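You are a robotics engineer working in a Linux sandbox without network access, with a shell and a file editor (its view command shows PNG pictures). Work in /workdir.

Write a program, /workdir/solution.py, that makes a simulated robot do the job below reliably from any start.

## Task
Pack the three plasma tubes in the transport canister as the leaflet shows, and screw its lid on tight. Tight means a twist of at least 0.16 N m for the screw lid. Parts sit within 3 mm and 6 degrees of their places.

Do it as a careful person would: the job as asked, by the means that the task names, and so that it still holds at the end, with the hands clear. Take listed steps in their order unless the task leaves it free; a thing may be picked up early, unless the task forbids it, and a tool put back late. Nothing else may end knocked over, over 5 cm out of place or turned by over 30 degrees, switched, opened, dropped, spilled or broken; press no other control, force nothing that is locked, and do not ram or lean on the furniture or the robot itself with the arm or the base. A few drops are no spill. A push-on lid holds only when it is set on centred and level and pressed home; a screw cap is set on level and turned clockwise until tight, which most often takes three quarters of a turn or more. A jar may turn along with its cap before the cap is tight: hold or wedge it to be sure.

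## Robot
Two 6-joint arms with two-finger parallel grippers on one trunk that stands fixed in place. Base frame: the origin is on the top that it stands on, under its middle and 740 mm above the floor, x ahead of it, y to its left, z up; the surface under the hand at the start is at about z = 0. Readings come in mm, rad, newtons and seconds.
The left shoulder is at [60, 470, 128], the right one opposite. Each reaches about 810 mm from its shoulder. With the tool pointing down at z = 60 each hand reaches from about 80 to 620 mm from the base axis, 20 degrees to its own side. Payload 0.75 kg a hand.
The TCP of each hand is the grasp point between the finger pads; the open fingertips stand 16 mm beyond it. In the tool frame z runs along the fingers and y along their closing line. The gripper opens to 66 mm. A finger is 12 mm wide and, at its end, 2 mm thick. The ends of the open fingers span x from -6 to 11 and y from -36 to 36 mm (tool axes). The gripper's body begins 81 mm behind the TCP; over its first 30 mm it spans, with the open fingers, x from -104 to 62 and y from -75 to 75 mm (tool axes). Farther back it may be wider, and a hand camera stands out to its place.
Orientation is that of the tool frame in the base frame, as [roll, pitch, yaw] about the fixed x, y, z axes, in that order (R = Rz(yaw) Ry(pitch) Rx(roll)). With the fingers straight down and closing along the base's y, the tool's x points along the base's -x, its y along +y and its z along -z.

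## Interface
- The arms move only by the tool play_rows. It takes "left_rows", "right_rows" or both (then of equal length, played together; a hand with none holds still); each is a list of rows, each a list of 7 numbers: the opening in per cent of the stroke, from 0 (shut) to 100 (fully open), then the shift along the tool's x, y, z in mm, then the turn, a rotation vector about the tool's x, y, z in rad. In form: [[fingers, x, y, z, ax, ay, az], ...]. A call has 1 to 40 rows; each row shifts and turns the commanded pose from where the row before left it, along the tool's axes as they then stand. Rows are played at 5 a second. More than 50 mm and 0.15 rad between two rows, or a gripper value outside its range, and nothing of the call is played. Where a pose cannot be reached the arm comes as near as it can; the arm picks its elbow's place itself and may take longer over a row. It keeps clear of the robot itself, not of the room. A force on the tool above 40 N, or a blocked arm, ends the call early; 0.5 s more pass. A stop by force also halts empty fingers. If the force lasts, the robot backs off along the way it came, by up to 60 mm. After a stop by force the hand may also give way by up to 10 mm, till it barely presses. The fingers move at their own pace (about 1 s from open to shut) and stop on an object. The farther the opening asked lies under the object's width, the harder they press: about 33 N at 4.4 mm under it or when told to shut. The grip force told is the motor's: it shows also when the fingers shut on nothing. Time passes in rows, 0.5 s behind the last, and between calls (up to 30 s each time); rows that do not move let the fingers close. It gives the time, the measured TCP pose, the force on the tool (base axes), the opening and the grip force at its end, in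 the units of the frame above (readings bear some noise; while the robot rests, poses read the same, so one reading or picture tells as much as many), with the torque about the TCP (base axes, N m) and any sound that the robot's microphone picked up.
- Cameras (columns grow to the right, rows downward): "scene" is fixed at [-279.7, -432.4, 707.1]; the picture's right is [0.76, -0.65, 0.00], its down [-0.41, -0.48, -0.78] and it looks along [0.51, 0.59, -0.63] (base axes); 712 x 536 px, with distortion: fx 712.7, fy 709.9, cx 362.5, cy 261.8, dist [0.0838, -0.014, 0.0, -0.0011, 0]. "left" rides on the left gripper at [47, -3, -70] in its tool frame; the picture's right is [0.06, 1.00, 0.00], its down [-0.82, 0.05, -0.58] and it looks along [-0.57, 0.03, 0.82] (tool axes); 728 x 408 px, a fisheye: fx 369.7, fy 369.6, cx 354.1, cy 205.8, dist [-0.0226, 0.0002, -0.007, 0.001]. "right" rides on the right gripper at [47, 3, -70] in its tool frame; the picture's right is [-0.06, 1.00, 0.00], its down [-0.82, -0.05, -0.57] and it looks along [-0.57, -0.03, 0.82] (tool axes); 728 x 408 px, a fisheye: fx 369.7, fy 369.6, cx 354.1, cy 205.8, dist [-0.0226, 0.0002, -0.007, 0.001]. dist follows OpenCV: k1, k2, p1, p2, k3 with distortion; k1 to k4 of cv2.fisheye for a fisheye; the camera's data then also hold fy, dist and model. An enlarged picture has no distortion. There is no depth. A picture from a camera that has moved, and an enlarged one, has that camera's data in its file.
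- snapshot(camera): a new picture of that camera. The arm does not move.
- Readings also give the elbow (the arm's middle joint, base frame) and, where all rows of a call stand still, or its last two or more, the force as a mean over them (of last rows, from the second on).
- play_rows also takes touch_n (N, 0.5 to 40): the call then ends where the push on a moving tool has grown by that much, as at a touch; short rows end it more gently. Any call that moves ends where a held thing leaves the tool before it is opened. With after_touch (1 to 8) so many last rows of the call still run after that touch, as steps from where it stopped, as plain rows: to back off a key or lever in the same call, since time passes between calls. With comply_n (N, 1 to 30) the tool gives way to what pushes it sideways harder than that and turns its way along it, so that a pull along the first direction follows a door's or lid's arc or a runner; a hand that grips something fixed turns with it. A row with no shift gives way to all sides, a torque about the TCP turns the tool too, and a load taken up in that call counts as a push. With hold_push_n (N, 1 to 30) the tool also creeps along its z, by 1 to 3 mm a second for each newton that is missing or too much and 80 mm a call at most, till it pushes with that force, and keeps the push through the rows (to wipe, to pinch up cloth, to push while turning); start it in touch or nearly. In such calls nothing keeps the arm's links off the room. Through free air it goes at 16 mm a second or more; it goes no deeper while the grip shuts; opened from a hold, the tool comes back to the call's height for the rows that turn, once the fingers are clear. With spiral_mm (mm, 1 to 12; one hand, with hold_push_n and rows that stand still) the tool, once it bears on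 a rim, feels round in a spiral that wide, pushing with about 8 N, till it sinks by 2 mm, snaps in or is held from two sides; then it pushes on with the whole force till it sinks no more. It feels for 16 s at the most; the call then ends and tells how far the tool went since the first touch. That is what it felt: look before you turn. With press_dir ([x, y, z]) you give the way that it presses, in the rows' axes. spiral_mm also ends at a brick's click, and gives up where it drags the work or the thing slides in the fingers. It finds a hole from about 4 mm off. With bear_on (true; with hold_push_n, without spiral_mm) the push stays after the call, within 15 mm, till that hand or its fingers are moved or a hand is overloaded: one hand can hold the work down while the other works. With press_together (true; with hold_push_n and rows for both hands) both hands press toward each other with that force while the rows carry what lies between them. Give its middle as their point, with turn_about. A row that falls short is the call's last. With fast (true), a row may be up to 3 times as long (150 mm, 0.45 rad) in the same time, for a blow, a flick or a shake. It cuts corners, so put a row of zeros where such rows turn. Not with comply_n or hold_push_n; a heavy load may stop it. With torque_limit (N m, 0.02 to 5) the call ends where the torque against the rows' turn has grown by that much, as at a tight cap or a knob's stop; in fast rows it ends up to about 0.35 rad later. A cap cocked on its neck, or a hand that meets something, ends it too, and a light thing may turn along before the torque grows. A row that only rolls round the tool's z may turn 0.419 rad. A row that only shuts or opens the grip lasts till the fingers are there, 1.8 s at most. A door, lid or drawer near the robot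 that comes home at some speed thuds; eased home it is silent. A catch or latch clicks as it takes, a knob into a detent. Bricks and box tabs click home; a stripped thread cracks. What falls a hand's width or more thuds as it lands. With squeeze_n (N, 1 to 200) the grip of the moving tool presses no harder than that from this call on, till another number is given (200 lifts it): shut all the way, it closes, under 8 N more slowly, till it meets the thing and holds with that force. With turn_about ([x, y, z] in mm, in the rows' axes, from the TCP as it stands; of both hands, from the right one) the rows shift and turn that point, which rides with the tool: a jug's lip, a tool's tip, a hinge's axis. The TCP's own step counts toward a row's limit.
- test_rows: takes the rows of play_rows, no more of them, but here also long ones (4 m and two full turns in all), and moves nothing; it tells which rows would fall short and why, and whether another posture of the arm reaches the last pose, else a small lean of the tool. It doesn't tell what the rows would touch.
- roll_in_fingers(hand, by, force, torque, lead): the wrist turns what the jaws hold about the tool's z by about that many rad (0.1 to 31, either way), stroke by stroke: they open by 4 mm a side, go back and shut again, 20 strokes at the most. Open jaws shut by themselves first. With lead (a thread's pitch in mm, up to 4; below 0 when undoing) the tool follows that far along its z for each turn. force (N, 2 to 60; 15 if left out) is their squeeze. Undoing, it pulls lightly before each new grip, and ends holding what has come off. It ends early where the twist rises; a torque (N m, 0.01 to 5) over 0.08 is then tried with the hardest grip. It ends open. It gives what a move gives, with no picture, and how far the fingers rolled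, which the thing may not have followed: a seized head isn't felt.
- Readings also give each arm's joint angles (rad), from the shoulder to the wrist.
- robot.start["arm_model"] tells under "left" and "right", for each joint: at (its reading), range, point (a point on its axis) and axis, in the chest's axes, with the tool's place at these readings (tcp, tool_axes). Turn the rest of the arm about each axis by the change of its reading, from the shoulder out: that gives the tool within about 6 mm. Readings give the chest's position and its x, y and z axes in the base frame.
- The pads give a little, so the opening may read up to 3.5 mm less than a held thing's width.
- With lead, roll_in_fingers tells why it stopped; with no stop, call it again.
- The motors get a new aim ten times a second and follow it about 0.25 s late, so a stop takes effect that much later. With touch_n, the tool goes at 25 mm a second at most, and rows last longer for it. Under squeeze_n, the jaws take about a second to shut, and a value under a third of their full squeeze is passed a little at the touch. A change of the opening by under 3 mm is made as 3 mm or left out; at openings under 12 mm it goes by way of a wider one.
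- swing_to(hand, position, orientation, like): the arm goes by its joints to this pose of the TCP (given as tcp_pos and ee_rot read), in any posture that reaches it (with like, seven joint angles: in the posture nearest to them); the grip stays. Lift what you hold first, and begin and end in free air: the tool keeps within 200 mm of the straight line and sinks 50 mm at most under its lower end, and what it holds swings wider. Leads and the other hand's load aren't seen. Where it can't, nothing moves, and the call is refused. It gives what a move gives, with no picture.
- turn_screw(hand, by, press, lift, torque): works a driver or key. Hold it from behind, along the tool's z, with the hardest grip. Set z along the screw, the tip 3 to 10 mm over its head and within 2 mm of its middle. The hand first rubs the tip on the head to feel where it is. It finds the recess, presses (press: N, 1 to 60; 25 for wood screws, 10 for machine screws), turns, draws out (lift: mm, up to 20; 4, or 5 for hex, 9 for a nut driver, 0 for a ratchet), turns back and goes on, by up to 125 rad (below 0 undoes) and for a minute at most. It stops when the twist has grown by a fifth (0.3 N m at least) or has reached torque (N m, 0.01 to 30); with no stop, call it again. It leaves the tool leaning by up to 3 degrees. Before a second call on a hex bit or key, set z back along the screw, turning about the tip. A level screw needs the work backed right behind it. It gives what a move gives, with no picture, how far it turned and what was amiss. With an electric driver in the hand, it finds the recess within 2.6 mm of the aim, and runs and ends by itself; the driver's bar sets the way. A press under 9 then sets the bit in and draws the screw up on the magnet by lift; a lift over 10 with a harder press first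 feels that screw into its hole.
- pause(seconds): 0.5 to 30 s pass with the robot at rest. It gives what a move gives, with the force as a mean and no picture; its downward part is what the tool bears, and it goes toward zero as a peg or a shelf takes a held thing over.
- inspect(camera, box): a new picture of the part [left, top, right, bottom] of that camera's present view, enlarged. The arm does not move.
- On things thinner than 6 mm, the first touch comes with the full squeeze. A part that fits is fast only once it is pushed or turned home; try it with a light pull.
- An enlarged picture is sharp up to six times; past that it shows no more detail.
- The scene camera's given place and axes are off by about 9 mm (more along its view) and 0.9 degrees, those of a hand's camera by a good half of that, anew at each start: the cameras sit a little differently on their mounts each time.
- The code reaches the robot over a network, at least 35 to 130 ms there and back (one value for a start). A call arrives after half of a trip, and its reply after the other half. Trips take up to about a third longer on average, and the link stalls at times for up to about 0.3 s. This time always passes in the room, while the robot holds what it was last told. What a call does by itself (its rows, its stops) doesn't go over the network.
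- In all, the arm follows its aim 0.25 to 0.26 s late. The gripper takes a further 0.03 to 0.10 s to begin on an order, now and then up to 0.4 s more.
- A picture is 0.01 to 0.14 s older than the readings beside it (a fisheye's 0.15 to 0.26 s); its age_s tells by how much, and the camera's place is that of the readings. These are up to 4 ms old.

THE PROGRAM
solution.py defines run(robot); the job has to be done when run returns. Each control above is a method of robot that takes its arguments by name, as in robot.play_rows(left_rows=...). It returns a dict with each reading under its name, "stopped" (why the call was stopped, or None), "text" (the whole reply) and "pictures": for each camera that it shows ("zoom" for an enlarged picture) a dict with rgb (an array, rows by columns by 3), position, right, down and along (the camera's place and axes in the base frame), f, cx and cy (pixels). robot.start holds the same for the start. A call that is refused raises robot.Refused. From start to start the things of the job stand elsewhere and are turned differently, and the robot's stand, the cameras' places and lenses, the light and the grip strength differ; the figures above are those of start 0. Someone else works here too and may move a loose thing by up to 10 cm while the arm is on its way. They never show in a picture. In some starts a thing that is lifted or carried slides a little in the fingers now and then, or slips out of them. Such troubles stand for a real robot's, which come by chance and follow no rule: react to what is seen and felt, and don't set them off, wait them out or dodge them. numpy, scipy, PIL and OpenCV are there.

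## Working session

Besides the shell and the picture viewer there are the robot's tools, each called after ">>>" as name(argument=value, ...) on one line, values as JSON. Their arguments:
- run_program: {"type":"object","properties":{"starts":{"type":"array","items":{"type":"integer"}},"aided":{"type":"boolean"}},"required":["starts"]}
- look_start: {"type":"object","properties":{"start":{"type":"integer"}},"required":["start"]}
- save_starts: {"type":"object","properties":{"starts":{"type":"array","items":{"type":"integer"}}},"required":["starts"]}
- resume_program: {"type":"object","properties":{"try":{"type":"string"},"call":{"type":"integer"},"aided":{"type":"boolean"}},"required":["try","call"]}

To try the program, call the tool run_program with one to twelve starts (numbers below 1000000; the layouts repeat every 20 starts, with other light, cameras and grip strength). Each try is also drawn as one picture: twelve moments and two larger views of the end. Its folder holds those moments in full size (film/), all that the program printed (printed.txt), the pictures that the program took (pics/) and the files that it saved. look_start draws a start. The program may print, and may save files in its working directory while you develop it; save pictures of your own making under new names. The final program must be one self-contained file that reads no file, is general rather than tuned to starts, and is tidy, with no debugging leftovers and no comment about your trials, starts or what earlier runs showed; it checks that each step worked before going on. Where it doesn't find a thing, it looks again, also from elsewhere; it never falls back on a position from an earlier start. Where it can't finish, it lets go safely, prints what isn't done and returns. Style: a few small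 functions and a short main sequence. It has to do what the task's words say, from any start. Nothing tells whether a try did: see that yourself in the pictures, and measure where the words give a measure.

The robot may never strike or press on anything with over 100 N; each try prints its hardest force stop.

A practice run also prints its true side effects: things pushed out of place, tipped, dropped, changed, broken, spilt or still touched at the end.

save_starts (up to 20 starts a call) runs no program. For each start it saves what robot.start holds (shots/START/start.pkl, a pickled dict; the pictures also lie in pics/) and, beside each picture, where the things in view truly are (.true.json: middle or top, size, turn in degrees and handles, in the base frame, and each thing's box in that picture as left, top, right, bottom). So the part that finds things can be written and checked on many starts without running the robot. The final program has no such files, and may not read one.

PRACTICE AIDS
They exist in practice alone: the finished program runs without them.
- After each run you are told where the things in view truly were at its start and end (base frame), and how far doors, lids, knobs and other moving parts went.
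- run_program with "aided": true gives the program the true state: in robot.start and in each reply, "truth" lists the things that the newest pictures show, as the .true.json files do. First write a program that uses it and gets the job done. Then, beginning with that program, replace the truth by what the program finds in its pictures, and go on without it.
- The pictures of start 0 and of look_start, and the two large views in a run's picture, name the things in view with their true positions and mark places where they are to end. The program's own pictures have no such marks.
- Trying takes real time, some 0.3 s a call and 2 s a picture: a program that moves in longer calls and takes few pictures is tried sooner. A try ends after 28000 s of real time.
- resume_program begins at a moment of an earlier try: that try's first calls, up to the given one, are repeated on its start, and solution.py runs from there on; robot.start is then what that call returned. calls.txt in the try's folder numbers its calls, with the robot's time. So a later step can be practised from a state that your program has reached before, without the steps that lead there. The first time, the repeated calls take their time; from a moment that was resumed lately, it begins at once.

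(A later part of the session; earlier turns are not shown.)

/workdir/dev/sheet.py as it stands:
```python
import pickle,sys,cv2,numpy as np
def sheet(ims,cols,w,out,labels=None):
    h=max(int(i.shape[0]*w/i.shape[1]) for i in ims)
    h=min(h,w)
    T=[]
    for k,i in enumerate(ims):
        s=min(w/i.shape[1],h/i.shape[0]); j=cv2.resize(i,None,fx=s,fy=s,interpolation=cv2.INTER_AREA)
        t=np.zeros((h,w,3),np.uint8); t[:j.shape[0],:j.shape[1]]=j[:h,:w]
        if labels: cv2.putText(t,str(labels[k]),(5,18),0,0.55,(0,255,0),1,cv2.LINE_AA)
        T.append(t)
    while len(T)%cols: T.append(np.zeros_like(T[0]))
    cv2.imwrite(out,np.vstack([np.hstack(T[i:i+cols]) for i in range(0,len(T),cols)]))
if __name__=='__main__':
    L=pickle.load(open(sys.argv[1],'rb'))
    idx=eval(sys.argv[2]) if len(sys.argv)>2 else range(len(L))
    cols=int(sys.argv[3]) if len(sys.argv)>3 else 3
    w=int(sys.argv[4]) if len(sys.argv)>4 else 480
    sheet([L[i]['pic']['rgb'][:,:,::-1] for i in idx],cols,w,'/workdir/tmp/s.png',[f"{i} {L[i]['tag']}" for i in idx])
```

>>> run_program(starts=[160,161,162,163,164,165,166,168])

```text
start 160: the program ran to its end; ended at 922 s after 429 calls; force stops 0; side effects: none; picture: runs/063_start160/film.png
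truly, at the start (base frame, mm): transport canister middle [179.0, 17.0, 31.0], turned -112.0 degrees; absorbent pad middle [112.0, 249.0, 18.0], turned -91.0 degrees; foam insert middle [262.0, 267.0, 25.0], turned 132.0 degrees; plasma tube middle [110.0, 179.0, 51.0], turned -91.0 degrees; plasma tube middle [150.0, 178.0, 51.0], turned -91.0 degrees; plasma tube middle [190.0, 177.0, 51.0], turned -91.0 degrees; screw lid middle [245.0, -232.0, 30.0], turned 177.0 degrees; canister leaflet middle [429.0, -20.0, 133.0], turned -111.0 degrees; lid board middle [142.0, -187.0, 7.0], turned -99.0 degrees; tube board middle [146.0, 218.0, 19.0], turned -91.0 degrees
truly, at the end (base frame, mm): transport canister middle [176.0, 9.0, 31.0], turned -135.0 degrees; absorbent pad middle [176.0, 8.0, 12.0], turned -97.0 degrees; foam insert middle [176.0, 9.0, 45.0], turned 122.0 degrees; plasma tube middle [176.0, -3.0, 61.0], turned -104.0 degrees; plasma tube middle [186.0, 15.0, 61.0], turned -102.0 degrees; plasma tube middle [166.0, 14.0, 61.0], turned -62.0 degrees; screw lid middle [176.0, 9.0, 80.0], turned -106.0 degrees; tube board middle [146.0, 218.0, 19.0], turned -91.0 degrees; lid board middle [142.0, -187.0, 7.0], turned -99.0 degrees
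the tube caught on the way in; trying again
The lid has taken a twist of 0.64 N m.
The canister is packed and its lid is tight.

start 161: the program ran to its end; ended at 1091 s after 488 calls; force stops 0; side effects: none; picture: runs/063_start161/film.png
truly, at the start (base frame, mm): transport canister middle [171.0, -18.0, 31.0], turned -104.0 degrees; absorbent pad middle [112.0, 268.0, 18.0], turned -95.0 degrees; foam insert middle [234.0, 326.0, 25.0], turned 176.0 degrees; plasma tube middle [105.0, 199.0, 51.0], turned -95.0 degrees; plasma tube middle [145.0, 195.0, 51.0], turned -95.0 degrees; plasma tube middle [185.0, 192.0, 51.0], turned -95.0 degrees; screw lid middle [130.0, -248.0, 41.0], turned -73.0 degrees; canister leaflet middle [383.0, 17.0, 133.0], turned -93.0 degrees; lid board middle [126.0, -206.0, 7.0], turned -117.0 degrees; tube board middle [144.0, 235.0, 19.0], turned -95.0 degrees
truly, at the end (base frame, mm): transport canister middle [165.0, 25.0, 31.0], turned -127.0 degrees; foam insert middle [165.0, 25.0, 45.0], turned 87.0 degrees; plasma tube middle [160.0, 36.0, 61.0], turned -126.0 degrees; screw lid middle [165.0, 25.0, 80.0], turned 96.0 degrees; tube board middle [144.0, 235.0, 19.0], turned -95.0 degrees; lid board middle [126.0, -206.0, 7.0], turned -117.0 degrees; canister leaflet middle [383.0, 17.0, 133.0], turned -93.0 degrees
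the canister is not where it was; trying again
the tube is not in the canister; trying again
The lid has taken a twist of 0.50 N m.
The canister is packed and its lid is tight.

start 162: the program ran to its end; ended at 974 s after 435 calls; force stops 0; side effects: none; picture: runs/063_start162/film.png
truly, at the start (base frame, mm): transport canister middle [101.0, -89.0, 31.0], turned -127.0 degrees; absorbent pad middle [43.0, 230.0, 18.0], turned 20.0 degrees; foam insert middle [175.0, 271.0, 30.0], turned -48.0 degrees; plasma tube middle [88.0, 132.0, 51.0], turned -87.0 degrees; plasma tube middle [128.0, 134.0, 51.0], turned -87.0 degrees; plasma tube middle [168.0, 136.0, 51.0], turned -87.0 degrees; screw lid middle [131.0, -206.0, 34.0], turned -111.0 degrees; canister leaflet middle [355.0, -152.0, 133.0], turned -84.0 degrees; tube board middle [121.0, 174.0, 19.0], turned -87.0 degrees; lid board middle [51.0, -278.0, 7.0], turned -78.0 degrees
truly, at the end (base frame, mm): transport canister middle [110.0, -39.0, 31.0], turned -147.0 degrees; foam insert middle [111.0, -39.0, 45.0], turned -82.0 degrees; plasma tube middle [118.0, -49.0, 61.0], turned -104.0 degrees; plasma tube middle [98.0, -41.0, 61.0], turned -160.0 degrees; screw lid middle [110.0, -39.0, 80.0], turned 72.0 degrees; lid board middle [51.0, -278.0, 7.0], turned -78.0 degrees; canister leaflet middle [355.0, -152.0, 133.0], turned -84.0 degrees; tube board middle [121.0, 174.0, 19.0], turned -87.0 degrees
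the tube is not in the canister; trying again
the right hand has no room to put the tube down; trying again
The lid has taken a twist of 0.36 N m.
The canister is packed and its lid is tight.

start 163: the program ran to its end; ended at 1058 s after 445 calls; force stops 0; side effects: none; picture: runs/063_start163/film.png
truly, at the start (base frame, mm): transport canister middle [117.0, -16.0, 31.0], turned -97.0 degrees; absorbent pad middle [20.0, 264.0, 18.0], turned 94.0 degrees; foam insert middle [203.0, 276.0, 30.0], turned 45.0 degrees; plasma tube middle [63.0, 170.0, 51.0], turned -90.0 degrees; plasma tube middle [103.0, 170.0, 51.0], turned -90.0 degrees; plasma tube middle [143.0, 170.0, 51.0], turned -90.0 degrees; screw lid middle [160.0, -145.0, 38.0], turned -35.0 degrees; canister leaflet middle [399.0, 15.0, 133.0], turned -106.0 degrees; tube board middle [98.0, 210.0, 19.0], turned -90.0 degrees
truly, at the end (base frame, mm): transport canister middle [153.0, -30.0, 27.0], turned -84.0 degrees; absorbent pad middle [137.0, -31.0, 25.0], turned 92.0 degrees; foam insert middle [175.0, -28.0, 26.0], turned 96.0 degrees; plasma tube middle [63.0, 170.0, 51.0], turned -90.0 degrees; plasma tube middle [191.0, -30.0, 13.0], turned -89.0 degrees; plasma tube middle [227.0, 302.0, 7.0], turned 149.0 degrees; screw lid middle [160.0, -145.0, 38.0], turned -35.0 degrees; tube board middle [98.0, 210.0, 19.0], turned -90.0 degrees; lid board middle [108.0, -186.0, 7.0], turned -123.0 degrees; canister leaflet middle [399.0, 15.0, 133.0], turned -106.0 degrees
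the tube caught on the way in; trying again
the tube is not where it was in the fingers; trying again
the canister is not where it was; trying again
not found: canister; trying again
not found: canister; trying again
not found: canister; trying again
not found: canister; trying again
not found: canister; trying again
not found: canister; trying again
Stopped: not found: canister. Not done: put tube 2 in; put tube 3 in; set the lid on; screw the lid further; screw the lid down; tighten the lid; check the lid.

start 164: the program ran to its end; ended at 866 s after 403 calls; force stops 0; side effects: none; picture: runs/063_start164/film.png
truly, at the start (base frame, mm): transport canister middle [138.0, 3.0, 31.0], turned -81.0 degrees; absorbent pad middle [25.0, 285.0, 15.0], turned -113.0 degrees; foam insert middle [229.0, 280.0, 25.0], turned -86.0 degrees; plasma tube middle [40.0, 155.0, 51.0], turned -98.0 degrees; plasma tube middle [80.0, 149.0, 51.0], turned -98.0 degrees; plasma tube middle [119.0, 143.0, 51.0], turned -98.0 degrees; screw lid middle [57.0, -234.0, 41.0], turned -101.0 degrees; canister leaflet middle [368.0, 79.0, 133.0], turned -90.0 degrees; tube board middle [80.0, 189.0, 19.0], turned -98.0 degrees; lid board middle [51.0, -180.0, 7.0], turned -56.0 degrees
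truly, at the end (base frame, mm): transport canister middle [144.0, 3.0, 31.0], turned -99.0 degrees; absorbent pad middle [144.0, 3.0, 12.0], turned -27.0 degrees; foam insert middle [144.0, 2.0, 45.0], turned -106.0 degrees; plasma tube middle [153.0, 10.0, 61.0], turned -101.0 degrees; plasma tube middle [132.0, 5.0, 61.0], turned -119.0 degrees; plasma tube middle [147.0, -9.0, 61.0], turned -116.0 degrees; screw lid middle [144.0, 3.0, 80.0], turned 63.0 degrees; tube board middle [80.0, 189.0, 19.0], turned -98.0 degrees; lid board middle [51.0, -180.0, 7.0], turned -56.0 degrees; canister leaflet middle [368.0, 79.0, 133.0], turned -90.0 degrees
the foam insert is not where it was; trying again
The lid has taken a twist of 0.43 N m.
The canister is packed and its lid is tight.

start 165: the program ran to its end; ended at 1011 s after 427 calls; force stops 0; side effects: none; picture: runs/063_start165/film.png
truly, at the start (base frame, mm): transport canister middle [112.0, -29.0, 31.0], turned -83.0 degrees; absorbent pad middle [55.0, 135.0, 15.0], turned 136.0 degrees; foam insert middle [173.0, 279.0, 25.0], turned 34.0 degrees; plasma tube middle [112.0, 108.0, 51.0], turned -96.0 degrees; plasma tube middle [151.0, 104.0, 51.0], turned -96.0 degrees; plasma tube middle [191.0, 100.0, 51.0], turned -96.0 degrees; screw lid middle [78.0, -293.0, 37.0], turned -110.0 degrees; canister leaflet middle [380.0, 60.0, 133.0], turned -91.0 degrees; tube board middle [151.0, 144.0, 19.0], turned -96.0 degrees; lid board middle [29.0, -246.0, 7.0], turned -81.0 degrees
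truly, at the end (base frame, mm): transport canister middle [173.0, -47.0, 26.0], turned -95.0 degrees; foam insert middle [195.0, -49.0, 26.0], turned 85.0 degrees; plasma tube middle [212.0, -51.0, 12.0], turned -98.0 degrees; plasma tube middle [202.0, 280.0, 7.0], turned 149.0 degrees; plasma tube middle [191.0, 100.0, 51.0], turned -96.0 degrees; screw lid middle [78.0, -293.0, 37.0], turned -110.0 degrees; lid board middle [29.0, -246.0, 7.0], turned -81.0 degrees; tube board middle [151.0, 144.0, 19.0], turned -96.0 degrees; canister leaflet middle [380.0, 60.0, 133.0], turned -91.0 degrees
the tube caught on the way in; trying again
the tube is not where it was in the fingers; trying again
the tube is not where it was in the fingers; trying again
the canister is not where it was; trying again
not found: canister; trying again
not found: canister; trying again
not found: canister; trying again
not found: canister; trying again
not found: canister; trying again
Stopped: not found: canister. Not done: put tube 2 in; put tube 3 in; set the lid on; screw the lid further; screw the lid down; tighten the lid; check the lid.

start 166: the program ran to its end; ended at 891 s after 412 calls; force stops 0; side effects: none; picture: runs/063_start166/film.png
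truly, at the start (base frame, mm): transport canister middle [126.0, -59.0, 31.0], turned -69.0 degrees; absorbent pad middle [21.0, 148.0, 18.0], turned -151.0 degrees; foam insert middle [176.0, 286.0, 30.0], turned -25.0 degrees; plasma tube middle [76.0, 129.0, 51.0], turned -76.0 degrees; plasma tube middle [114.0, 138.0, 51.0], turned -76.0 degrees; plasma tube middle [153.0, 148.0, 51.0], turned -76.0 degrees; screw lid middle [93.0, -288.0, 37.0], turned 121.0 degrees; canister leaflet middle [390.0, -61.0, 133.0], turned -102.0 degrees; tube board middle [100.0, 176.0, 19.0], turned -76.0 degrees; lid board middle [145.0, -246.0, 7.0], turned -94.0 degrees
truly, at the end (base frame, mm): transport canister middle [121.0, -44.0, 31.0], turned -86.0 degrees; foam insert middle [121.0, -44.0, 45.0], turned -63.0 degrees; plasma tube middle [121.0, -32.0, 61.0], turned -107.0 degrees; screw lid middle [121.0, -44.0, 80.0], turned -84.0 degrees; lid board middle [145.0, -246.0, 7.0], turned -94.0 degrees; tube board middle [100.0, 176.0, 19.0], turned -76.0 degrees; canister leaflet middle [390.0, -61.0, 133.0], turned -102.0 degrees
the foam insert is not where it was; trying again
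the tube is not in the canister; trying again
The lid has taken a twist of 0.39 N m.
The canister is packed and its lid is tight.

start 168: the program ran to its end; ended at 954 s after 405 calls; force stops 0; side effects: none; picture: runs/063_start168/film.png
truly, at the start (base frame, mm): transport canister middle [162.0, 31.0, 31.0], turned -67.0 degrees; absorbent pad middle [141.0, 259.0, 17.0], turned 109.0 degrees; foam insert middle [274.0, 290.0, 25.0], turned 178.0 degrees; plasma tube middle [64.0, 152.0, 51.0], turned -102.0 degrees; plasma tube middle [103.0, 144.0, 51.0], turned -102.0 degrees; plasma tube middle [142.0, 136.0, 51.0], turned -102.0 degrees; screw lid middle [167.0, -134.0, 30.0], turned 175.0 degrees; canister leaflet middle [452.0, -41.0, 133.0], turned -77.0 degrees; lid board middle [146.0, -223.0, 7.0], turned -95.0 degrees; tube board middle [106.0, 184.0, 19.0], turned -102.0 degrees
truly, at the end (base frame, mm): transport canister middle [176.0, 15.0, 31.0], turned -67.0 degrees; absorbent pad middle [176.0, 14.0, 12.0], turned 50.0 degrees; foam insert middle [176.0, 15.0, 45.0], turned 133.0 degrees; plasma tube middle [64.0, 152.0, 51.0], turned -102.0 degrees; plasma tube middle [185.0, 22.0, 61.0], turned -85.0 degrees; plasma tube middle [77.0, 66.0, 7.0], turned -113.0 degrees; screw lid middle [167.0, -134.0, 30.0], turned 175.0 degrees; lid board middle [146.0, -223.0, 7.0], turned -95.0 degrees; tube board middle [106.0, 184.0, 19.0], turned -102.0 degrees; canister leaflet middle [452.0, -41.0, 133.0], turned -77.0 degrees
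the tube is not in the canister; trying again
no hand gets at the tube; trying again
no hand gets at the tube; trying again
no hand gets at the tube; trying again
no hand gets at the tube; trying again
no hand gets at the tube; trying again
no hand gets at the tube; trying again
no hand gets at the tube; trying again
no hand gets at the tube; trying again
Stopped: no hand gets at the tube. Not done: put tube 2 in; put tube 3 in; set the lid on; screw the lid further; screw the lid down; tighten the lid; check the lid.
```

```bash
cd /workdir; for s in 160 161 162 163 164 165 166 168; do echo "== $s"; grep -E "MISS|gave|PRINT|excess tube" runs/063_start$s/say.txt | cut -c1-170 | head -16; done
```

```text
== 160
[177 p49 t402]   gave False gap 0.00 share 0.93 0.62 angle 0.63 shift [ 0.25 -0.03 -0.36]
[183 p51 t416]   excess tube -0.05 
[210 p56 t468]   gave False gap 0.00 share 0.97 0.60 angle 0.79 shift [ 0.16 -0.02 -0.21]
[216 p58 t477]   excess tube -1.67 
[240 p62 t522] MISS by [0.97 5.36 0.  ] in tool [ 2.31 -4.94  0.04]
[247 p62 t537] PRINT the tube caught on the way in; trying again
[264 p66 t564]   gave False gap 0.00 share 0.93 0.54 angle 0.55 shift [ 0.34 -0.09 -0.45]
[270 p68 t574]   excess tube -0.07 
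[417 p80 t891] PRINT The lid has taken a twist of 0.64 N m.
[428 p81 t914] PRINT The canister is packed and its lid is tight.
== 161
[20 p7 t55] PRINT the canister is not where it was; trying again
[201 p58 t475] MISS by [6.1  4.16 0.  ] in tool [ 6.97 -2.44  0.1 ]
[212 p59 t493]   gave False gap 0.00 share 0.87 0.59 angle 2.06 shift [ 0.85 -0.1  -3.41]
[230 p67 t545]   excess tube None 
[230 p67 t545] PRINT the tube is not in the canister; trying again
[289 p78 t680]   gave False gap 0.00 share 0.94 0.65 angle 0.36 shift [ 0.17 -0.02 -0.39]
[297 p80 t697]   excess tube -1.65 
[320 p85 t740]   gave False gap 0.00 share 0.93 0.58 angle 0.97 shift [ 0.49 -0.   -0.66]
[326 p87 t750]   excess tube -1.81 
[354 p92 t802]   gave False gap 0.00 share 0.95 0.62 angle 1.16 shift [ 0.4  -0.05 -0.58]
[360 p94 t814]   excess tube -0.17 
[476 p103 t1059] PRINT The lid has taken a twist of 0.50 N m.
[487 p104 t1082] PRINT The canister is packed and its lid is tight.
== 162
[191 p53 t430]   gave False gap 0.00 share 0.91 0.61 angle 0.76 shift [ 0.22 -0.05 -0.34]
[197 p55 t443]   excess tube -0.89 
[220 p60 t487]   gave False gap 0.00 share 0.93 0.60 angle 0.18 shift [-0.12  0.    0.43]
[226 p62 t496]   excess tube -0.56 
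[250 p66 t542] MISS by [-6.52  0.25  0.  ] in tool [-6.24 -1.91 -0.02]
[257 p67 t552]   gave False gap 0.00 share 0.61 0.65 angle 2.74 shift [-0.57  0.74  1.02]
[278 p75 t604]   excess tube None 
[278 p75 t604] PRINT the tube is not in the canister; trying again
[301 p81 t677] PRINT the right hand has no room to put the tube down; trying again
[318 p85 t711]   gave False gap 0.00 share 0.91 0.64 angle 0.70 shift [-0.12 -0.    0.39]
[324 p87 t728]   excess tube -1.75 
[423 p95 t943] PRINT The lid has taken a twist of 0.36 N m.
[434 p96 t966] PRINT The canister is packed and its lid is tight.
== 163
[165 p48 t364]   gave False gap 0.00 share 0.85 0.59 angle 0.83 shift [ 0.23 -0.03 -0.42]
[171 p50 t377]   excess tube -0.88 
[192 p54 t419] MISS by [ 4.38 -5.19  0.  ] in tool [4.37 5.2  0.03]
[198 p55 t428]   gave True gap 0.10 share 0.38 0.60 angle 1.71 shift [-0.04  0.15  0.3 ]
[199 p55 t431] PRINT the tube caught on the way in; trying again
[202 p56 t436] PRINT the tube is not where it was in the fingers; trying again
[205 p58 t442] PRINT the canister is not where it was; trying again
[238 p74 t529] PRINT not found: canister; trying again
[268 p88 t604] PRINT not found: canister; trying again
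[300 p103 t684] PRINT not found: canister; trying again
[332 p118 t762] PRINT not found: canister; trying again
[362 p133 t841] PRINT not found: canister; trying again
[396 p148 t931] PRINT not found: canister; trying again
[430 p163 t1018] PRINT Stopped: not found: canister. Not done: put tube 2 in; put tube 3 in; set the lid on; screw the lid further; screw the lid down; tighten the lid; c
== 164
[136 p41 t332] PRINT the foam insert is not where it was; trying again
[207 p54 t464]   gave False gap 0.00 share 0.91 0.61 angle 0.60 shift [ 0.21 -0.02 -0.32]
[213 p56 t477]   excess tube 0.19 
[235 p60 t521] MISS by [1.07 5.67 0.  ] in tool [ 1.08 -5.66 -0.04]
[241 p61 t530]   gave False gap 0.00 share 0.97 0.59 angle 0.62 shift [ 0.33 -0.01 -0.57]
[247 p63 t539]   excess tube -0.82 
[275 p68 t589]   gave False gap 0.00 share 0.94 0.60 angle 0.83 shift [ 0.25 -0.13 -0.29]
[281 p70 t600]   excess tube -0.54 
[391 p78 t834] PRINT The lid has taken a twist of 0.43 N m.
[402 p79 t858] PRINT The canister is packed and its lid is tight.
== 165
[167 p51 t389]   gave False gap 0.00 share 0.82 0.61 angle 0.57 shift [ 0.14 -0.03 -0.26]
[173 p53 t402]   excess tube -1.09 
[189 p57 t435] MISS by [ 5.9  -1.83  0.  ] in tool [5.9  1.84 0.05]
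[198 p58 t450]   gave True gap 0.00 share 0.34 0.60 angle 0.23 shift [ 0.51 -0.1  -0.46]
[199 p58 t453] PRINT the tube caught on the way in; trying again
[202 p59 t459] PRINT the tube is not where it was in the fingers; trying again
[204 p60 t465] PRINT the tube is not where it was in the fingers; trying again
[207 p62 t472] PRINT the canister is not where it was; trying again
[242 p79 t558] PRINT not found: canister; trying again
[276 p96 t642] PRINT not found: canister; trying again
[310 p113 t723] PRINT not found: canister; trying again
[344 p130 t804] PRINT not found: canister; trying again
[378 p147 t890] PRINT not found: canister; trying again
[412 p164 t974] PRINT Stopped: not found: canister. Not done: put tube 2 in; put tube 3 in; set the lid on; screw the lid further; screw the lid down; tighten the lid; ch
== 166
[138 p41 t316] PRINT the foam insert is not where it was; trying again
[202 p54 t439]   gave False gap 0.00 share 0.92 0.62 angle 1.01 shift [ 0.2  -0.05 -0.24]
[208 p56 t451]   excess tube -0.52 
[232 p61 t498]   gave False gap 0.00 share 0.96 0.61 angle 0.39 shift [ 0.17 -0.02 -0.19]
[238 p63 t507]   excess tube -0.82 
[256 p67 t543] MISS by [ 1.84 -5.63  0.  ] in tool [0.31 5.92 0.01]
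[262 p68 t553]   gave False gap 0.50 share 0.44 0.63 angle 0.74 shift [-1.12 -0.42 -0.42]
[271 p72 t572]   excess tube None 
[271 p72 t572] PRINT the tube is not in the canister; trying again
[305 p82 t653]   gave False gap 0.00 share 0.92 0.69 angle 0.19 shift [ 0.03 -0.01 -0.1 ]
[313 p84 t671]   excess tube -1.28 
[400 p92 t860] PRINT The lid has taken a twist of 0.39 N m.
[411 p93 t883] PRINT The canister is packed and its lid is tight.
== 168
[172 p49 t398]   gave False gap 0.00 share 0.95 0.62 angle 0.19 shift [ 0.14 -0.03 -0.09]
[178 p51 t407]   excess tube -0.49 
[195 p55 t440] MISS by [-5.64  4.75  0.  ] in tool [-4.2  -6.06  0.02]
[207 p56 t459]   gave False gap 0.00 share 0.55 0.72 angle 2.17 shift [-0.67  1.35  0.2 ]
[225 p64 t502]   excess tube None 
[225 p64 t502] PRINT the tube is not in the canister; trying again
[250 p70 t568] PRINT no hand gets at the tube; trying again
[267 p72 t609] PRINT no hand gets at the tube; trying again
[284 p74 t652] PRINT no hand gets at the tube; trying again
[304 p76 t704] PRINT no hand gets at the tube; trying again
[322 p78 t747] PRINT no hand gets at the tube; trying again
[344 p80 t799] PRINT no hand gets at the tube; trying again
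[364 p82 t846] PRINT no hand gets at the tube; trying again
[383 p84 t897] PRINT no hand gets at the tube; trying again
[402 p86 t946] PRINT Stopped: no hand gets at the tube. Not done: put tube 2 in; put tube 3 in; set the lid on; screw the lid further; screw the lid down; tighten the lid
```

```bash
cd /workdir; cat dev/multi.py; python3 dev/multi.py 4 480 063_161:59 063_162:67 063_163:55 063_165:58 063_166:68 063_168:56 063_164:61 063_160:56
```

```text
import sys; sys.path.insert(0,'/workdir/dev')
import lg
from sheet import sheet
ims=[];lab=[]
for a in sys.argv[3:]:
    run,idx=a.split(':'); import glob; run=glob.glob(f'/workdir/runs/{run.replace("_","_start")}')[0].split('/')[-1]; L=lg.load(run)
    for i in map(int,idx.split(',')):
        e=L[i]; e['fits']=sorted(e['fits'][-5:],key=lambda f:f[1])[-1:] if len(e['fits'])==5 else e['fits'][-1:]
        ims.append(lg.draw(e)); lab.append(f"{run} {i} "+" ".join(f"{s:.2f}" for _,s in e['fits']))
sheet(ims,int(sys.argv[1]),int(sys.argv[2]),'/workdir/tmp/s.png',lab)
```

View /workdir/tmp/s.png

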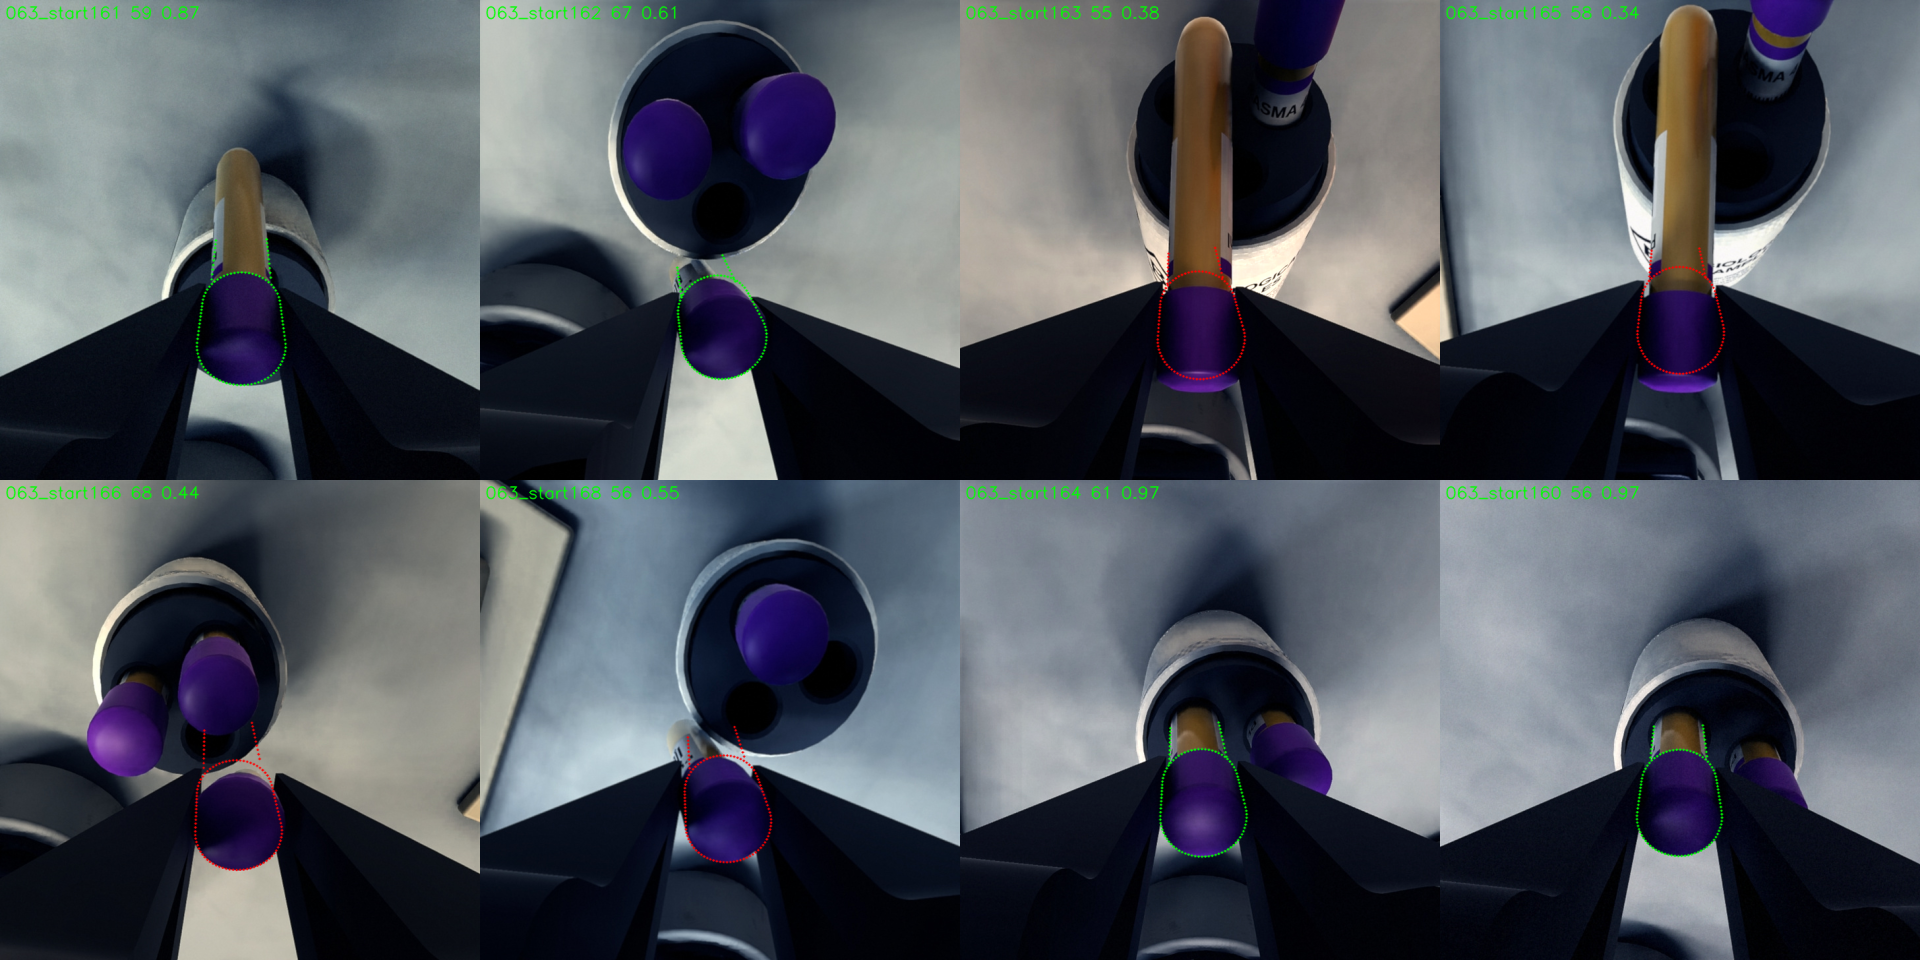

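```bash
cd /workdir; grep -l "left the fingers" runs/0[3-6]*/printed.txt | wc -l; grep -h "left the fingers" runs/0[3-6]*/printed.txt | sort | uniq -c; grep "left the fingers" runs/0[3-6]*/printed.txt | cut -d/ -f2 | tr '\n' ' '; echo; sed -n '/MISS/,$p' runs/063_start168/say.txt | cut -c1-200 | head -60; cat dev/t_drop.py
```

```text
50
      1 the foam insert has left the fingers; looking for it in the canister
      9 the foam insert has left the fingers; looking in the canister
      5 the foam insert has left the fingers; trying again
      3 the lid has left the fingers; trying again
      2 the pad has left the fingers; looking in the canister
      2 the pad has left the fingers; trying again
      1 the tube has left the fingers; looking for it in the canister
     26 the tube has left the fingers; looking in the canister
     13 the tube has left the fingers; trying again
033_start74 033_start76 040_start1 040_start10 040_start14 040_start16 040_start18 040_start19 040_start20 040_start22 040_start24 040_start25 040_start3 040_start8 041_start1 041_start10 041_start14 041_start16 041_start18 041_start19 041_start22 041_start24 041_start25 041_start3 041_start8 043_start21 043_start23 043_start26 043_start27 043_start29 043_start31 043_start32 043_start35 044_start21 044_start26 044_start27 044_start29 044_start29 044_start31 044_start32 044_start35 044_start35 044_start37 053_start1 053_start1 053_start14 053_start14 053_start19 053_start19 053_start3 053_start6 053_start6 053_start9 053_start9 054_start14 054_start14 054_start3 054_start3 054_start3 054_start3 054_start6 054_start6 
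[195 p55 t440] MISS by [-5.64  4.75  0.  ] in tool [-4.2  -6.06  0.02]
[202 p55 t451]   hover [ 0.82 -0.85 31.7 ]
[207 p56 t459]   gave False gap 0.00 share 0.55 0.72 angle 2.17 shift [-0.67  1.35  0.2 ]
[207 p56 t459]   lowered [ 0.1   0.95 -2.31] [0.7, -0.7, 4.8]
[212 p57 t470]   see canister [164.7  26.2  31. ] ax[-0.    0.01  1.  ] 0.90 0.62  
[216 p59 t481]   see canister [164.2  23.   32.2] ax[-0.01 -0.01  1.  ] 0.79 0.64  
[220 p61 t491]   see canister [164.8  26.3  31.3] ax[-0.01  0.01  1.  ] 0.90 0.61  
[224 p63 t502]   see canister [164.2  22.9  32.2] ax[-0.01 -0.01  1.  ] 0.81 0.60  
[225 p64 t502]   excess tube None 
[225 p64 t502] PRINT the tube is not in the canister; trying again
[230 p66 t516]   see tube [ 10.7 101.3  53.2] ax[0.06 0.04 1.  ] 0.31 1.00  
[232 p67 t522]   see tube [337.4  79.1  57.3] ax[-0.11  0.03  0.99] 0.51 1.00  
[234 p68 t526]   see tube [77.9 65.5  5.4] ax[-0.91  0.4   0.02] 0.98 1.00  
[237 p69 t544]   see canister [164.   26.5  30.6] ax[-0.01  0.01  1.  ] 0.87 0.53  
[242 p69 t553]   gripped left canister gap 52.20 cost 0.11 bend 1 off [-0.26  1.3  -2.05] q [1.33 0.44 1.54 0.01 1.17 0.89]
[245 p70 t557]   load [ 3.5  0.  27. ] ax[ 0.  0. -1.] 0.52 0.78 gap 52.20
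[250 p70 t568]   stood
[250 p70 t568] PRINT no hand gets at the tube; trying again
[255 p71 t586]   see canister [178.1  20.7  30.9] ax[-0.    0.01  1.  ] 0.88 0.47  
[259 p71 t594]   gripped left canister gap 52.20 cost 0.22 bend 1 off [ 0.28  1.26 -2.18] q [ 1.31  0.47  1.49  0.01  1.19 -0.45]
[262 p72 t598]   load [ 3.5  0.  27. ] ax[ 0.  0. -1.] 0.52 0.75 gap 52.20
[267 p72 t609]   stood
[267 p72 t609] PRINT no hand gets at the tube; trying again
[272 p73 t628]   see canister [177.7  17.1  30.8] ax[0.01 0.01 1.  ] 0.96 0.41  
[276 p73 t637]   gripped left canister gap 52.20 cost 0.24 bend 1 off [-1.48  0.05 -2.66] q [ 1.32  0.47  1.48  0.01  1.19 -1.48]
[279 p74 t640]   load [ 3.5  0.  27. ] ax[ 0.  0. -1.] 0.55 0.74 gap 52.20
[284 p74 t652]   stood
[284 p74 t652] PRINT no hand gets at the tube; trying again
[291 p75 t680]   see canister [179.4  16.1  31.2] ax[ 0. -0.  1.] 0.95 0.47  
[295 p75 t688]   gripped right canister gap 51.90 cost 0.28 bend 1 off [-0.28 -1.86 -2.34] q [ 1.34  0.59  1.27  0.02  1.27 -0.35]
[298 p76 t692]   load [ 3.5  0.  27. ] ax[ 0.  0. -1.] 0.57 0.76 gap 51.90
[304 p76 t704]   stood
[304 p76 t704] PRINT no hand gets at the tube; trying again
[309 p77 t722]   see canister [179.2  20.2  29.9] ax[ 0.01 -0.02  1.  ] 0.81 0.54  
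[314 p77 t732]   gripped right canister gap 51.90 cost 0.42 bend 1 off [ 0.12  0.17 -1.46] q [ 1.34  0.6   1.25  0.02  1.27 -1.12]
[317 p78 t735]   load [ 3.5  0.  27. ] ax[ 0.  0. -1.] 0.53 0.76 gap 51.90
[322 p78 t747]   stood
[322 p78 t747] PRINT no hand gets at the tube; trying again
[328 p79 t770]   see canister [176.8  18.7  31.4] ax[-0.  0.  1.] 0.99 0.49  
[335 p79 t783]   gripped left canister gap 52.20 cost 0.50 bend 1 off [ 0.14 -0.68 -0.6 ] q [1.3  0.47 1.49 0.01 1.19 1.64]
[338 p80 t787]   load [ 3.5  0.  27. ] ax[ 0.  0. -1.] 0.60 0.79 gap 52.20
[344 p80 t799]   stood
[344 p80 t799] PRINT no hand gets at the tube; trying again
[349 p81 t818]   see canister [178.4  16.5  31. ] ax[-0.01  0.01  1.  ] 0.90 0.47  
[356 p81 t831]   gripped left canister gap 52.20 cost 0.70 bend 1 off [ 0.14  0.52 -0.68] q [1.31 0.48 1.46 0.01 1.2  0.34]
[359 p82 t835]   load [ 3.5  0.  27. ] ax[ 0.  0. -1.] 0.52 0.78 gap 52.20
[364 p82 t846]   stood
[364 p82 t846] PRINT no hand gets at the tube; trying again
[370 p83 t872]   see canister [178.1  11.   30.7] ax[ 0. -0.  1.] 0.99 0.54  
[374 p83 t880]   gripped right canister gap 51.90 cost 0.80 bend 1 off [-0.76 -2.37 -2.23] q [1.33 0.57 1.31 0.02 1.25 0.43]
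[377 p84 t884]   load [ 3.5  0.  27. ] ax[ 0.  0. -1.] 0.50 0.78 gap 51.90
[383 p84 t897]   stood
[383 p84 t897] PRINT no hand gets at the tube; trying again
[389 p85 t921]   see canister [178.9  17.8  30.1] ax[0.   0.01 1.  ] 0.86 0.49  
[393 p85 t930]   gripped left canister gap 51.90 cost 0.96 bend 1 off [-0.83  0.21 -0.78] q [ 1.32  0.48  1.47  0.01  1.2  -0.97]
[396 p86 t933]   load [ 3.5  0.  27. ] ax[ 0.  0. -1.] 0.51 0.76 gap 51.90
[402 p86 t946]   stood
[402 p86 t946] PRINT Stopped: no hand gets at the tube. Not done: put tube 2 in; put tube 3 in; set the lid on; screw the lid further; screw the lid down; tighten the lid; check the lid.
[402 p86 t946] STEP clear_hands
[405 p86 t954] END real 1498.88
import sys; sys.argv, args = sys.argv[:1], sys.argv[1:]
exec(open('/workdir/dev/t_plan.py').read().split("if __name__")[0])
import builtins; _p=builtins.print; print=lambda *a,**k: None if "trying again" in str(a[0]) else _p(*a,**k)
N=int(args[0]); stats={}
for s in map(int,args[2:]):
    rng=np.random.default_rng(s)
    for name in args[1].split(','):
        for k in range(N):
            b=make(s); bring_in_reach(b,b.canister); t=b.tubes[0] if name=='tube' else getattr(b,name); TRACE.clear()
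            for o in b.pad,b.foam,*b.tubes:
                if o is t: break
                o.pose=None; b.packed.append(o)
            start=t.place.copy()
            if name=='tube': t.lie=FALLEN_TUBE
            for _ in range(200):
                u=rng.uniform(); p=(u*start+(1-u)*b.canister.place)*[1,1,0]+np.r_[rng.normal(0,50,2),0]
                ax=around(np.array(rng.uniform(0,6.283))) if name!='pad' else Z
                T=pose(p,turn_onto(Z,ax)); T=shifted(T,-t.part.foot(T)*Z); H=apply(T,surface([(t.part.radius,z) for z in np.linspace(-t.part.half,t.part.half,9)],24))
                on=[rect(H,LB[s],110,120),rect(H,TB[s],150,170)]
                if any(o.max()<0 for o in on): T=shifted(T,10*Z); H=H+10*Z
                elif any(o.min()<0 for o in on): continue
                g=[gap_to(o,H).min() for o in b.solids(t)]+[b.gap_to_leaflet(H).min()+10]
                if min(g)>1 and p[0]>-40: break
            else: continue
            t.note(T); ok=True
            try: retry(sim,b,t,times=3)
            except Failed as e: ok=False; print(s,name,T[:3,3].round().astype(int),ax[:2],f'gaps {min(g[:-7]):.0f} stand {g[-7]:.0f} leaf {g[-1]:.0f}',e,' '.join(TRACE).replace('take ','').replace(name,'')[:260],flush=True)
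            stats.setdefault(name,[]).append(ok)
print({k:(sum(v),len(v)) for k,v in stats.items()})
```

```bash
cd /workdir; cat dev/p4_find.py; cat dev/p1_geometry.py | sed -n 1,155p
```

```text
# ---------------------------------------------------------------- finding parts in a picture

def leaning(tilt, count):
    """Axes that lean by so many degrees, all round."""
    return list(around(np.arange(count) * 2 * np.pi / count) * np.sin(tilt * DEG) + Z * np.cos(tilt * DEG))


# A way for a part to lie about: its possible axes, the height of its tinted piece, and how that looks from
# above: at a height (level), a tint is stronger on one circle (inner) than on another (outer).
# A part that is perched lies on the canister.
Lie = namedtuple("Lie", "part axes height level tint inner outer perched", defaults=[False])
STANDING = [Z] + leaning(11, 6) + leaning(22, 10)
LOOSE_CANISTER = Lie(CANISTER, [Z], 31, 62, BRIGHT, 25, 20.5)
LOOSE_PAD = Lie(PAD, STANDING + leaning(33, 12), 17, 20, YELLOW, 12, 33)
LOOSE_FOAM = Lie(FOAM, STANDING + leaning(90, 30)[:15], 27, 30, DARK, 15, 40)
LOOSE_LID = Lie(LID, STANDING + leaning(90, 30)[:15], 35, 35, ORANGE, 18, 52)
STANDING_TUBE = Lie(RACKED_TUBE, [Z], 80, 80, PURPLE, 3, 17)
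FALLEN_TUBE = Lie(TUBE, leaning(90, 48), 12, 12, PURPLE, 3, 17)
PAD_ON_RIM = LOOSE_PAD._replace(height=66, level=70, perched=True)
FOAM_ON_RIM = LOOSE_FOAM._replace(axes=STANDING, height=80, level=84, perched=True)
TUBE_ON_FOAM = STANDING_TUBE._replace(height=142, level=142, perched=True)
LID_ON_TUBES = LOOSE_LID._replace(axes=STANDING, height=115, level=115, perched=True)
LID_ON_CANISTER = LOOSE_LID._replace(axes=[Z], height=83, level=83, perched=True)
RING = around(np.arange(8) * np.pi / 4)
TABLE = np.moveaxis(np.mgrid[-70:410:2.0, -480:480:2.0, 0:1][..., 0], 0, -1)


def spots(view, lie):
    """Places where the picture looks as if a part lay there, the likeliest first."""
    score, places = 0, TABLE + lie.level * Z
    for out in around(np.arange(16) * np.pi / 8):
        inner, outer = (view.tint_at(places + radius * out, lie.tint) for radius in (lie.inner, lie.outer))
        score += np.nan_to_num(np.tanh(2 * (inner - outer))) / 16
    score = cv2.GaussianBlur(score, (0, 0), abs(lie.outer - lie.inner) / 10)
    peaks = (score > 0.25) & (score == cv2.dilate(score, np.ones((21, 21))))
    return (TABLE + lie.height * Z)[peaks][np.argsort(-score[peaks])]


def boards(view):
    """Where the table is covered by the tan boards. What lies in a shadow is bluer as well as darker."""
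    tan = view.tint_at(TABLE + 10 * Z, TAN + 0.3 * DARK)
    covered = np.nan_to_num(tan - np.nanmedian(tan[20:150, 80:400])) > 0.09
    covered = cv2.morphologyEx(covered.astype(np.uint8), cv2.MORPH_OPEN, np.ones((7, 7), np.uint8))
    return cv2.dilate(covered, np.ones((5, 5), np.uint8)) > 0


def find_sheet(view):
    """Fit the leaflet, which stands behind the work and faces the robot."""
    shifts = np.mgrid[-120:121:8, -280:281:8, 0:1].reshape(3, -1).T
    guesses = [best_shift(view, sheet_edges, shifted(spin(yaw * DEG), 320 * X), shifts, 6) for yaw in range(-40, 41, 4)]
    fits = [fit(view, sheet_edges, guess, 8, 1, 3) for guess in likeliest(guesses, 8)]
    return max(fits, key=lambda found: found.share + 0.5 * found.visible)


def purple_caps(view, foam):
    """How purple the picture is over each hole of the foam, where a packed tube has its cap."""
    caps = HOLES[:, None] + 6 * RING + (TUBE_HOME + TUBE.half - FOAM_HOME - FOAM.half) * Z
    return np.nan_to_num(view.tint_at(apply(foam, caps), PURPLE)).mean(1)


def spun(view, foam, filled=0):
    """The foam's pose, turned till its free holes lie on dark spots and the filled ones under purple ones."""
    holes = (HOLES[:, None] + 4.5 * RING) * [1, 1, np.sign(apply(inv(foam), view.eye)[2])]

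    def score(frame):
        dark = np.nan_to_num(view.tint_at(apply(frame, holes), DARK) + 5).mean(1)
        return dark[filled:].sum() / max(3 - filled, 1) + purple_caps(view, frame)[:filled].sum()
    return max((foam @ spin(a * DEG) for a in (range(-180, 180, 2) if filled else range(-60, 60, 2))), key=score)


def packed_edges(eye, filled):
    """The edges of the foam's free holes, and of the caps over its filled ones."""
    middles = HOLES[:filled] + (TUBE_HOME - FOAM_HOME - FOAM.half) * Z
    caps = [outline(eye - middle, CAP, TUBE.tint, 30) for middle in middles]
    caps = [cap._replace(points=cap.points + middle) for cap, middle in zip(caps, middles)]
    return joined(*caps, *foam_holes(eye)[filled:])


def flipped(frame):
    return frame @ pose(axes=turn(X * np.pi))


def refine(view, part, guess, shift=3, tilt=5):
    """Fit a part's outline and then its details."""
    if part is FOAM:
        bare = partial(outline, profile=part.profile, tint=part.tint, count=90)
        guess, shift, tilt = spun(view, fit(view, bare, guess, shift, tilt).pose), 2, 3
    return fit(view, part.edges, guess, shift, tilt)


def scan(view, lie, spot, reach):
    """The likeliest pose of a part that lies within reach of a spot."""
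    part = lie.part
    model = partial(outline, profile=part.profile, tint=part.tint, count=60) if part in (FOAM, LID) else part.edges
    guesses = [best_shift(view, model, pose(spot - axis * part.patch, turn_onto(Z, axis)), grid(reach, 2))
               for axis in lie.axes]
    fits = [refine(view, part, guess, 4, 8) for guess in likeliest(guesses, 5)]
    return max(fits, key=lambda found: found.share).pose


def pad_tilt(view, found):
    """The pad's outline fits more than one tilt; the edge of its face tells them apart."""
    def with_face(eye):
        return joined(PAD.edges(eye), circle(eye, PAD.half * np.sign(eye[2]) * Z, 21.1, ANY, 70))
    place = found.pose[:3, 3]
    axes = [found.pose[:3, 2]] + [turn_onto(Z, view.eye - place) @ axis for axis in leaning(12, 8) + leaning(26, 8)]
    fits = [fit(view, PAD.edges, pose(place, turn_onto(Z, axis)), 2, 6) for axis in axes]
    return max(fits, key=lambda rough: fit(view, with_face, rough.pose, 0.3, 3).share)


def mouth_sign(view, lid):
    """If the lid's mouth faces the eye in this pose: how much that is borne out by its being darker than its rim."""
    eye = apply(inv(lid), view.eye) + LID.half * Z
    rings = np.multiply.outer([28.4, 24.8], around(np.arange(48) * np.pi / 24)) - LID.half * Z
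    rim, within = view.tint_at(apply(lid, rings), BRIGHT)
    steps = (rim - within)[np.isfinite(rim - within)]
    return np.median(steps) - 0.3 if eye[2] < -0.22 * norm(eye) and len(steps) > 20 else 0


def right_way_up(view, part, found):
    """Tell the lid's open end from its top, and the pad's tilt from others with the same outline."""
    if part is LID:
        return max(found, refine(view, part, flipped(found.pose)),
                   key=lambda lid: lid.share + mouth_sign(view, lid.pose) + 0.06 * (lid is found))
    return pad_tilt(view, found) if part is PAD else found


"""Pack pad, foam insert and three plasma tubes in the canister and screw its lid on.

Lengths are in mm, angles in rad. A pose is a 4 x 4 matrix in the base frame. Every part is
a cylinder whose outline is fitted to the edges in the pictures of the hand cameras.
"""
import itertools
from collections import namedtuple
from contextlib import suppress
from functools import partial

import cv2
import numpy as np
from numpy.linalg import inv, norm
from scipy.optimize import least_squares
from scipy.spatial.transform import Rotation

X, Y, Z = np.eye(3)
DEG = np.pi / 180


class Failed(Exception):
    """A step could not be done."""


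class Missing(Failed):
    """A thing has been lost, or is not found."""


# ---------------------------------------------------------------- geometry

def unit(v):
    return v / np.maximum(norm(v, axis=-1, keepdims=True), 1e-12)


def angle(a, b):
    return np.arccos(np.clip(unit(a) @ unit(b), -1, 1))


def turn(vector):
    """Rotation matrix of a rotation vector."""
    return cv2.Rodrigues(np.array(vector, float))[0]


def turn_of(matrix):
    return Rotation.from_matrix(matrix).as_rotvec()


def turn_onto(a, b):
    """The smallest rotation that takes direction a to direction b."""
    return turn(unit(np.cross(a, b + 1e-7 * np.array([1, 2, 3]))) * angle(a, b))


def pose(place=(0, 0, 0), axes=np.eye(3)):
    matrix = np.eye(4)
    matrix[:3, :3], matrix[:3, 3] = axes, place
    return matrix


def apply(frame, points):
    return np.asarray(points, float) @ frame[:3, :3].T + frame[:3, 3]


def shifted(frame, shift):
    return pose(frame[:3, 3] + shift, frame[:3, :3])


def spin(yaw):
    return pose(axes=turn(Z * yaw))


def downward(yaw, pitch=0.0):
    """Axes of a tool that points down; pitch swings its fingers toward its camera's side."""
    return turn(Z * yaw) @ np.diag([-1.0, 1, -1]) @ turn(Y * pitch)


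def nudged(frame, x):
    """A pose shifted by x[:3] and turned by x[3:] degrees, in its own axes."""
    return frame @ pose(x[:3], turn(x[3:] * DEG))


def around(angles):
    """Directions in the x-y plane."""
    return np.stack([np.cos(angles), np.sin(angles), np.zeros_like(angles)], -1)


def grid(reach, step, heights=(0,)):
    """Shifts on a square grid, at some heights."""
    along = np.arange(-reach, reach + 0.1, step)
    return np.stack(np.meshgrid(along, along, heights), -1).reshape(-1, 3)


def realigned(old, new):
    """A round part's new pose, with its old turn about its own axis."""
    return pose(new[:3, 3], turn_onto(old[:3, 2], new[:3, 2]) @ old[:3, :3])


# ---------------------------------------------------------------- arm model

SIDES = {"left": -1, "right": 1}
UPPER_ARM, FOREARM, HAND, ELBOW_BEND = 305.9, 300.0, 199.75, 0.196
JOINT_LOW = np.array([-3.0, -1.7, 0.52, -2.9, -1.7, -2.95])
JOINT_HIGH = np.array([3.0, 1.15, 2.95, 2.9, 2.1, 2.95])
STIFFNESS = np.array([43, 265, 227, 10, 37, 10.0])        # of the joints, in N m to a rad
FRICTION = 1e-3 * np.array([[-2, -37, -14.5, -3.7, -2.5, -3], [2.8, -2.5, -1.2, 3, 5.6, 3.6]])
STROKE = 66.0
TIP = 16.0                                 # the fingertips' place along the tool's z
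PAD_X = 3.5                                # the middle of the finger pads along the tool's x
FLANGE = np.array([[0, 0, 1.0], [0, 1, 0], [-1, 0, 0]])


def shoulder(side):
    return np.array([60, -470 * side, 128.0])


def tool_pose(side, q):
    """Forward kinematics of the six joints."""
    waist = turn(Z * side * q[0])
    fore = waist @ turn(Y * (q[1] + q[2] - np.pi / 2))
    axes = fore @ turn(X * side * q[3]) @ turn(Y * q[4]) @ turn(X * side * q[5]) @ FLANGE
    upper = waist @ turn(Y * (q[1] + ELBOW_BEND))
    return pose(shoulder(side) + UPPER_ARM * upper[:, 2] + FOREARM * fore[:, 0] + HAND * axes[:, 2], axes)


def joints_for(side, frame, bend=1):
    """Inverse kinematics, with the elbow up and the wrist bent down (1) or up (-1)."""
    wrist = frame[:3, 3] - HAND * frame[:3, 2] - shoulder(side)
    wrist *= min(1, 600 / norm(wrist))
    heading, out, span = np.arctan2(wrist[1], wrist[0]), np.hypot(*wrist[:2]), norm(wrist)
    cosine = (UPPER_ARM ** 2 + span ** 2 - FOREARM ** 2) / (2 * UPPER_ARM * span)
    lean = np.arctan2(out, wrist[2]) - np.arccos(np.clip(cosine, -1, 1))
    dip = np.arctan2(UPPER_ARM * np.cos(lean) - wrist[2], out - UPPER_ARM * np.sin(lean))
    m = (turn(Z * heading) @ turn(Y * dip)).T @ frame[:3, :3] @ FLANGE.T
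    return np.array([side * heading, lean - ELBOW_BEND, dip + np.pi / 2 - lean + ELBOW_BEND,
                     side * np.arctan2(bend * m[1, 0], -bend * m[2, 0]), bend * np.arccos(np.clip(m[0, 0], -1, 1)),
                     side * np.arctan2(bend * m[0, 1], bend * m[0, 2])])


def friction(q):
    """By how much a joint's command has to lead it to turn it back (first row) or on (second row)."""
    out = UPPER_ARM * np.sin(q[1] + ELBOW_BEND) + FOREARM * np.sin(q[1] + q[2])
    return FRICTION - np.outer([8.8e-5, 2.4e-5], np.eye(6)[1]) * (out - 400)     # the shoulder's grows with its load


def slack(q):
    """How far the joints are from their limits, from a straight wrist, and the hand from the forearm."""
    return min(*(q - JOINT_LOW), *(JOINT_HIGH - q), abs(q[4]) - 0.3, max(1.85 - q[4], 2.3 - abs(q[5])))


def camera_mount(side):
    """The hand camera's given pose in the tool frame."""
    along = unit(np.array([-0.574, -0.034 * side, 0.818]))
    down = unit(np.cross(along, [-0.0596 * side, 0.9982, 0]))
    return pose([47.2, 2.9 * side, -69.7 + 0.25 * side], np.c_[np.cross(down, along), down, along])
```

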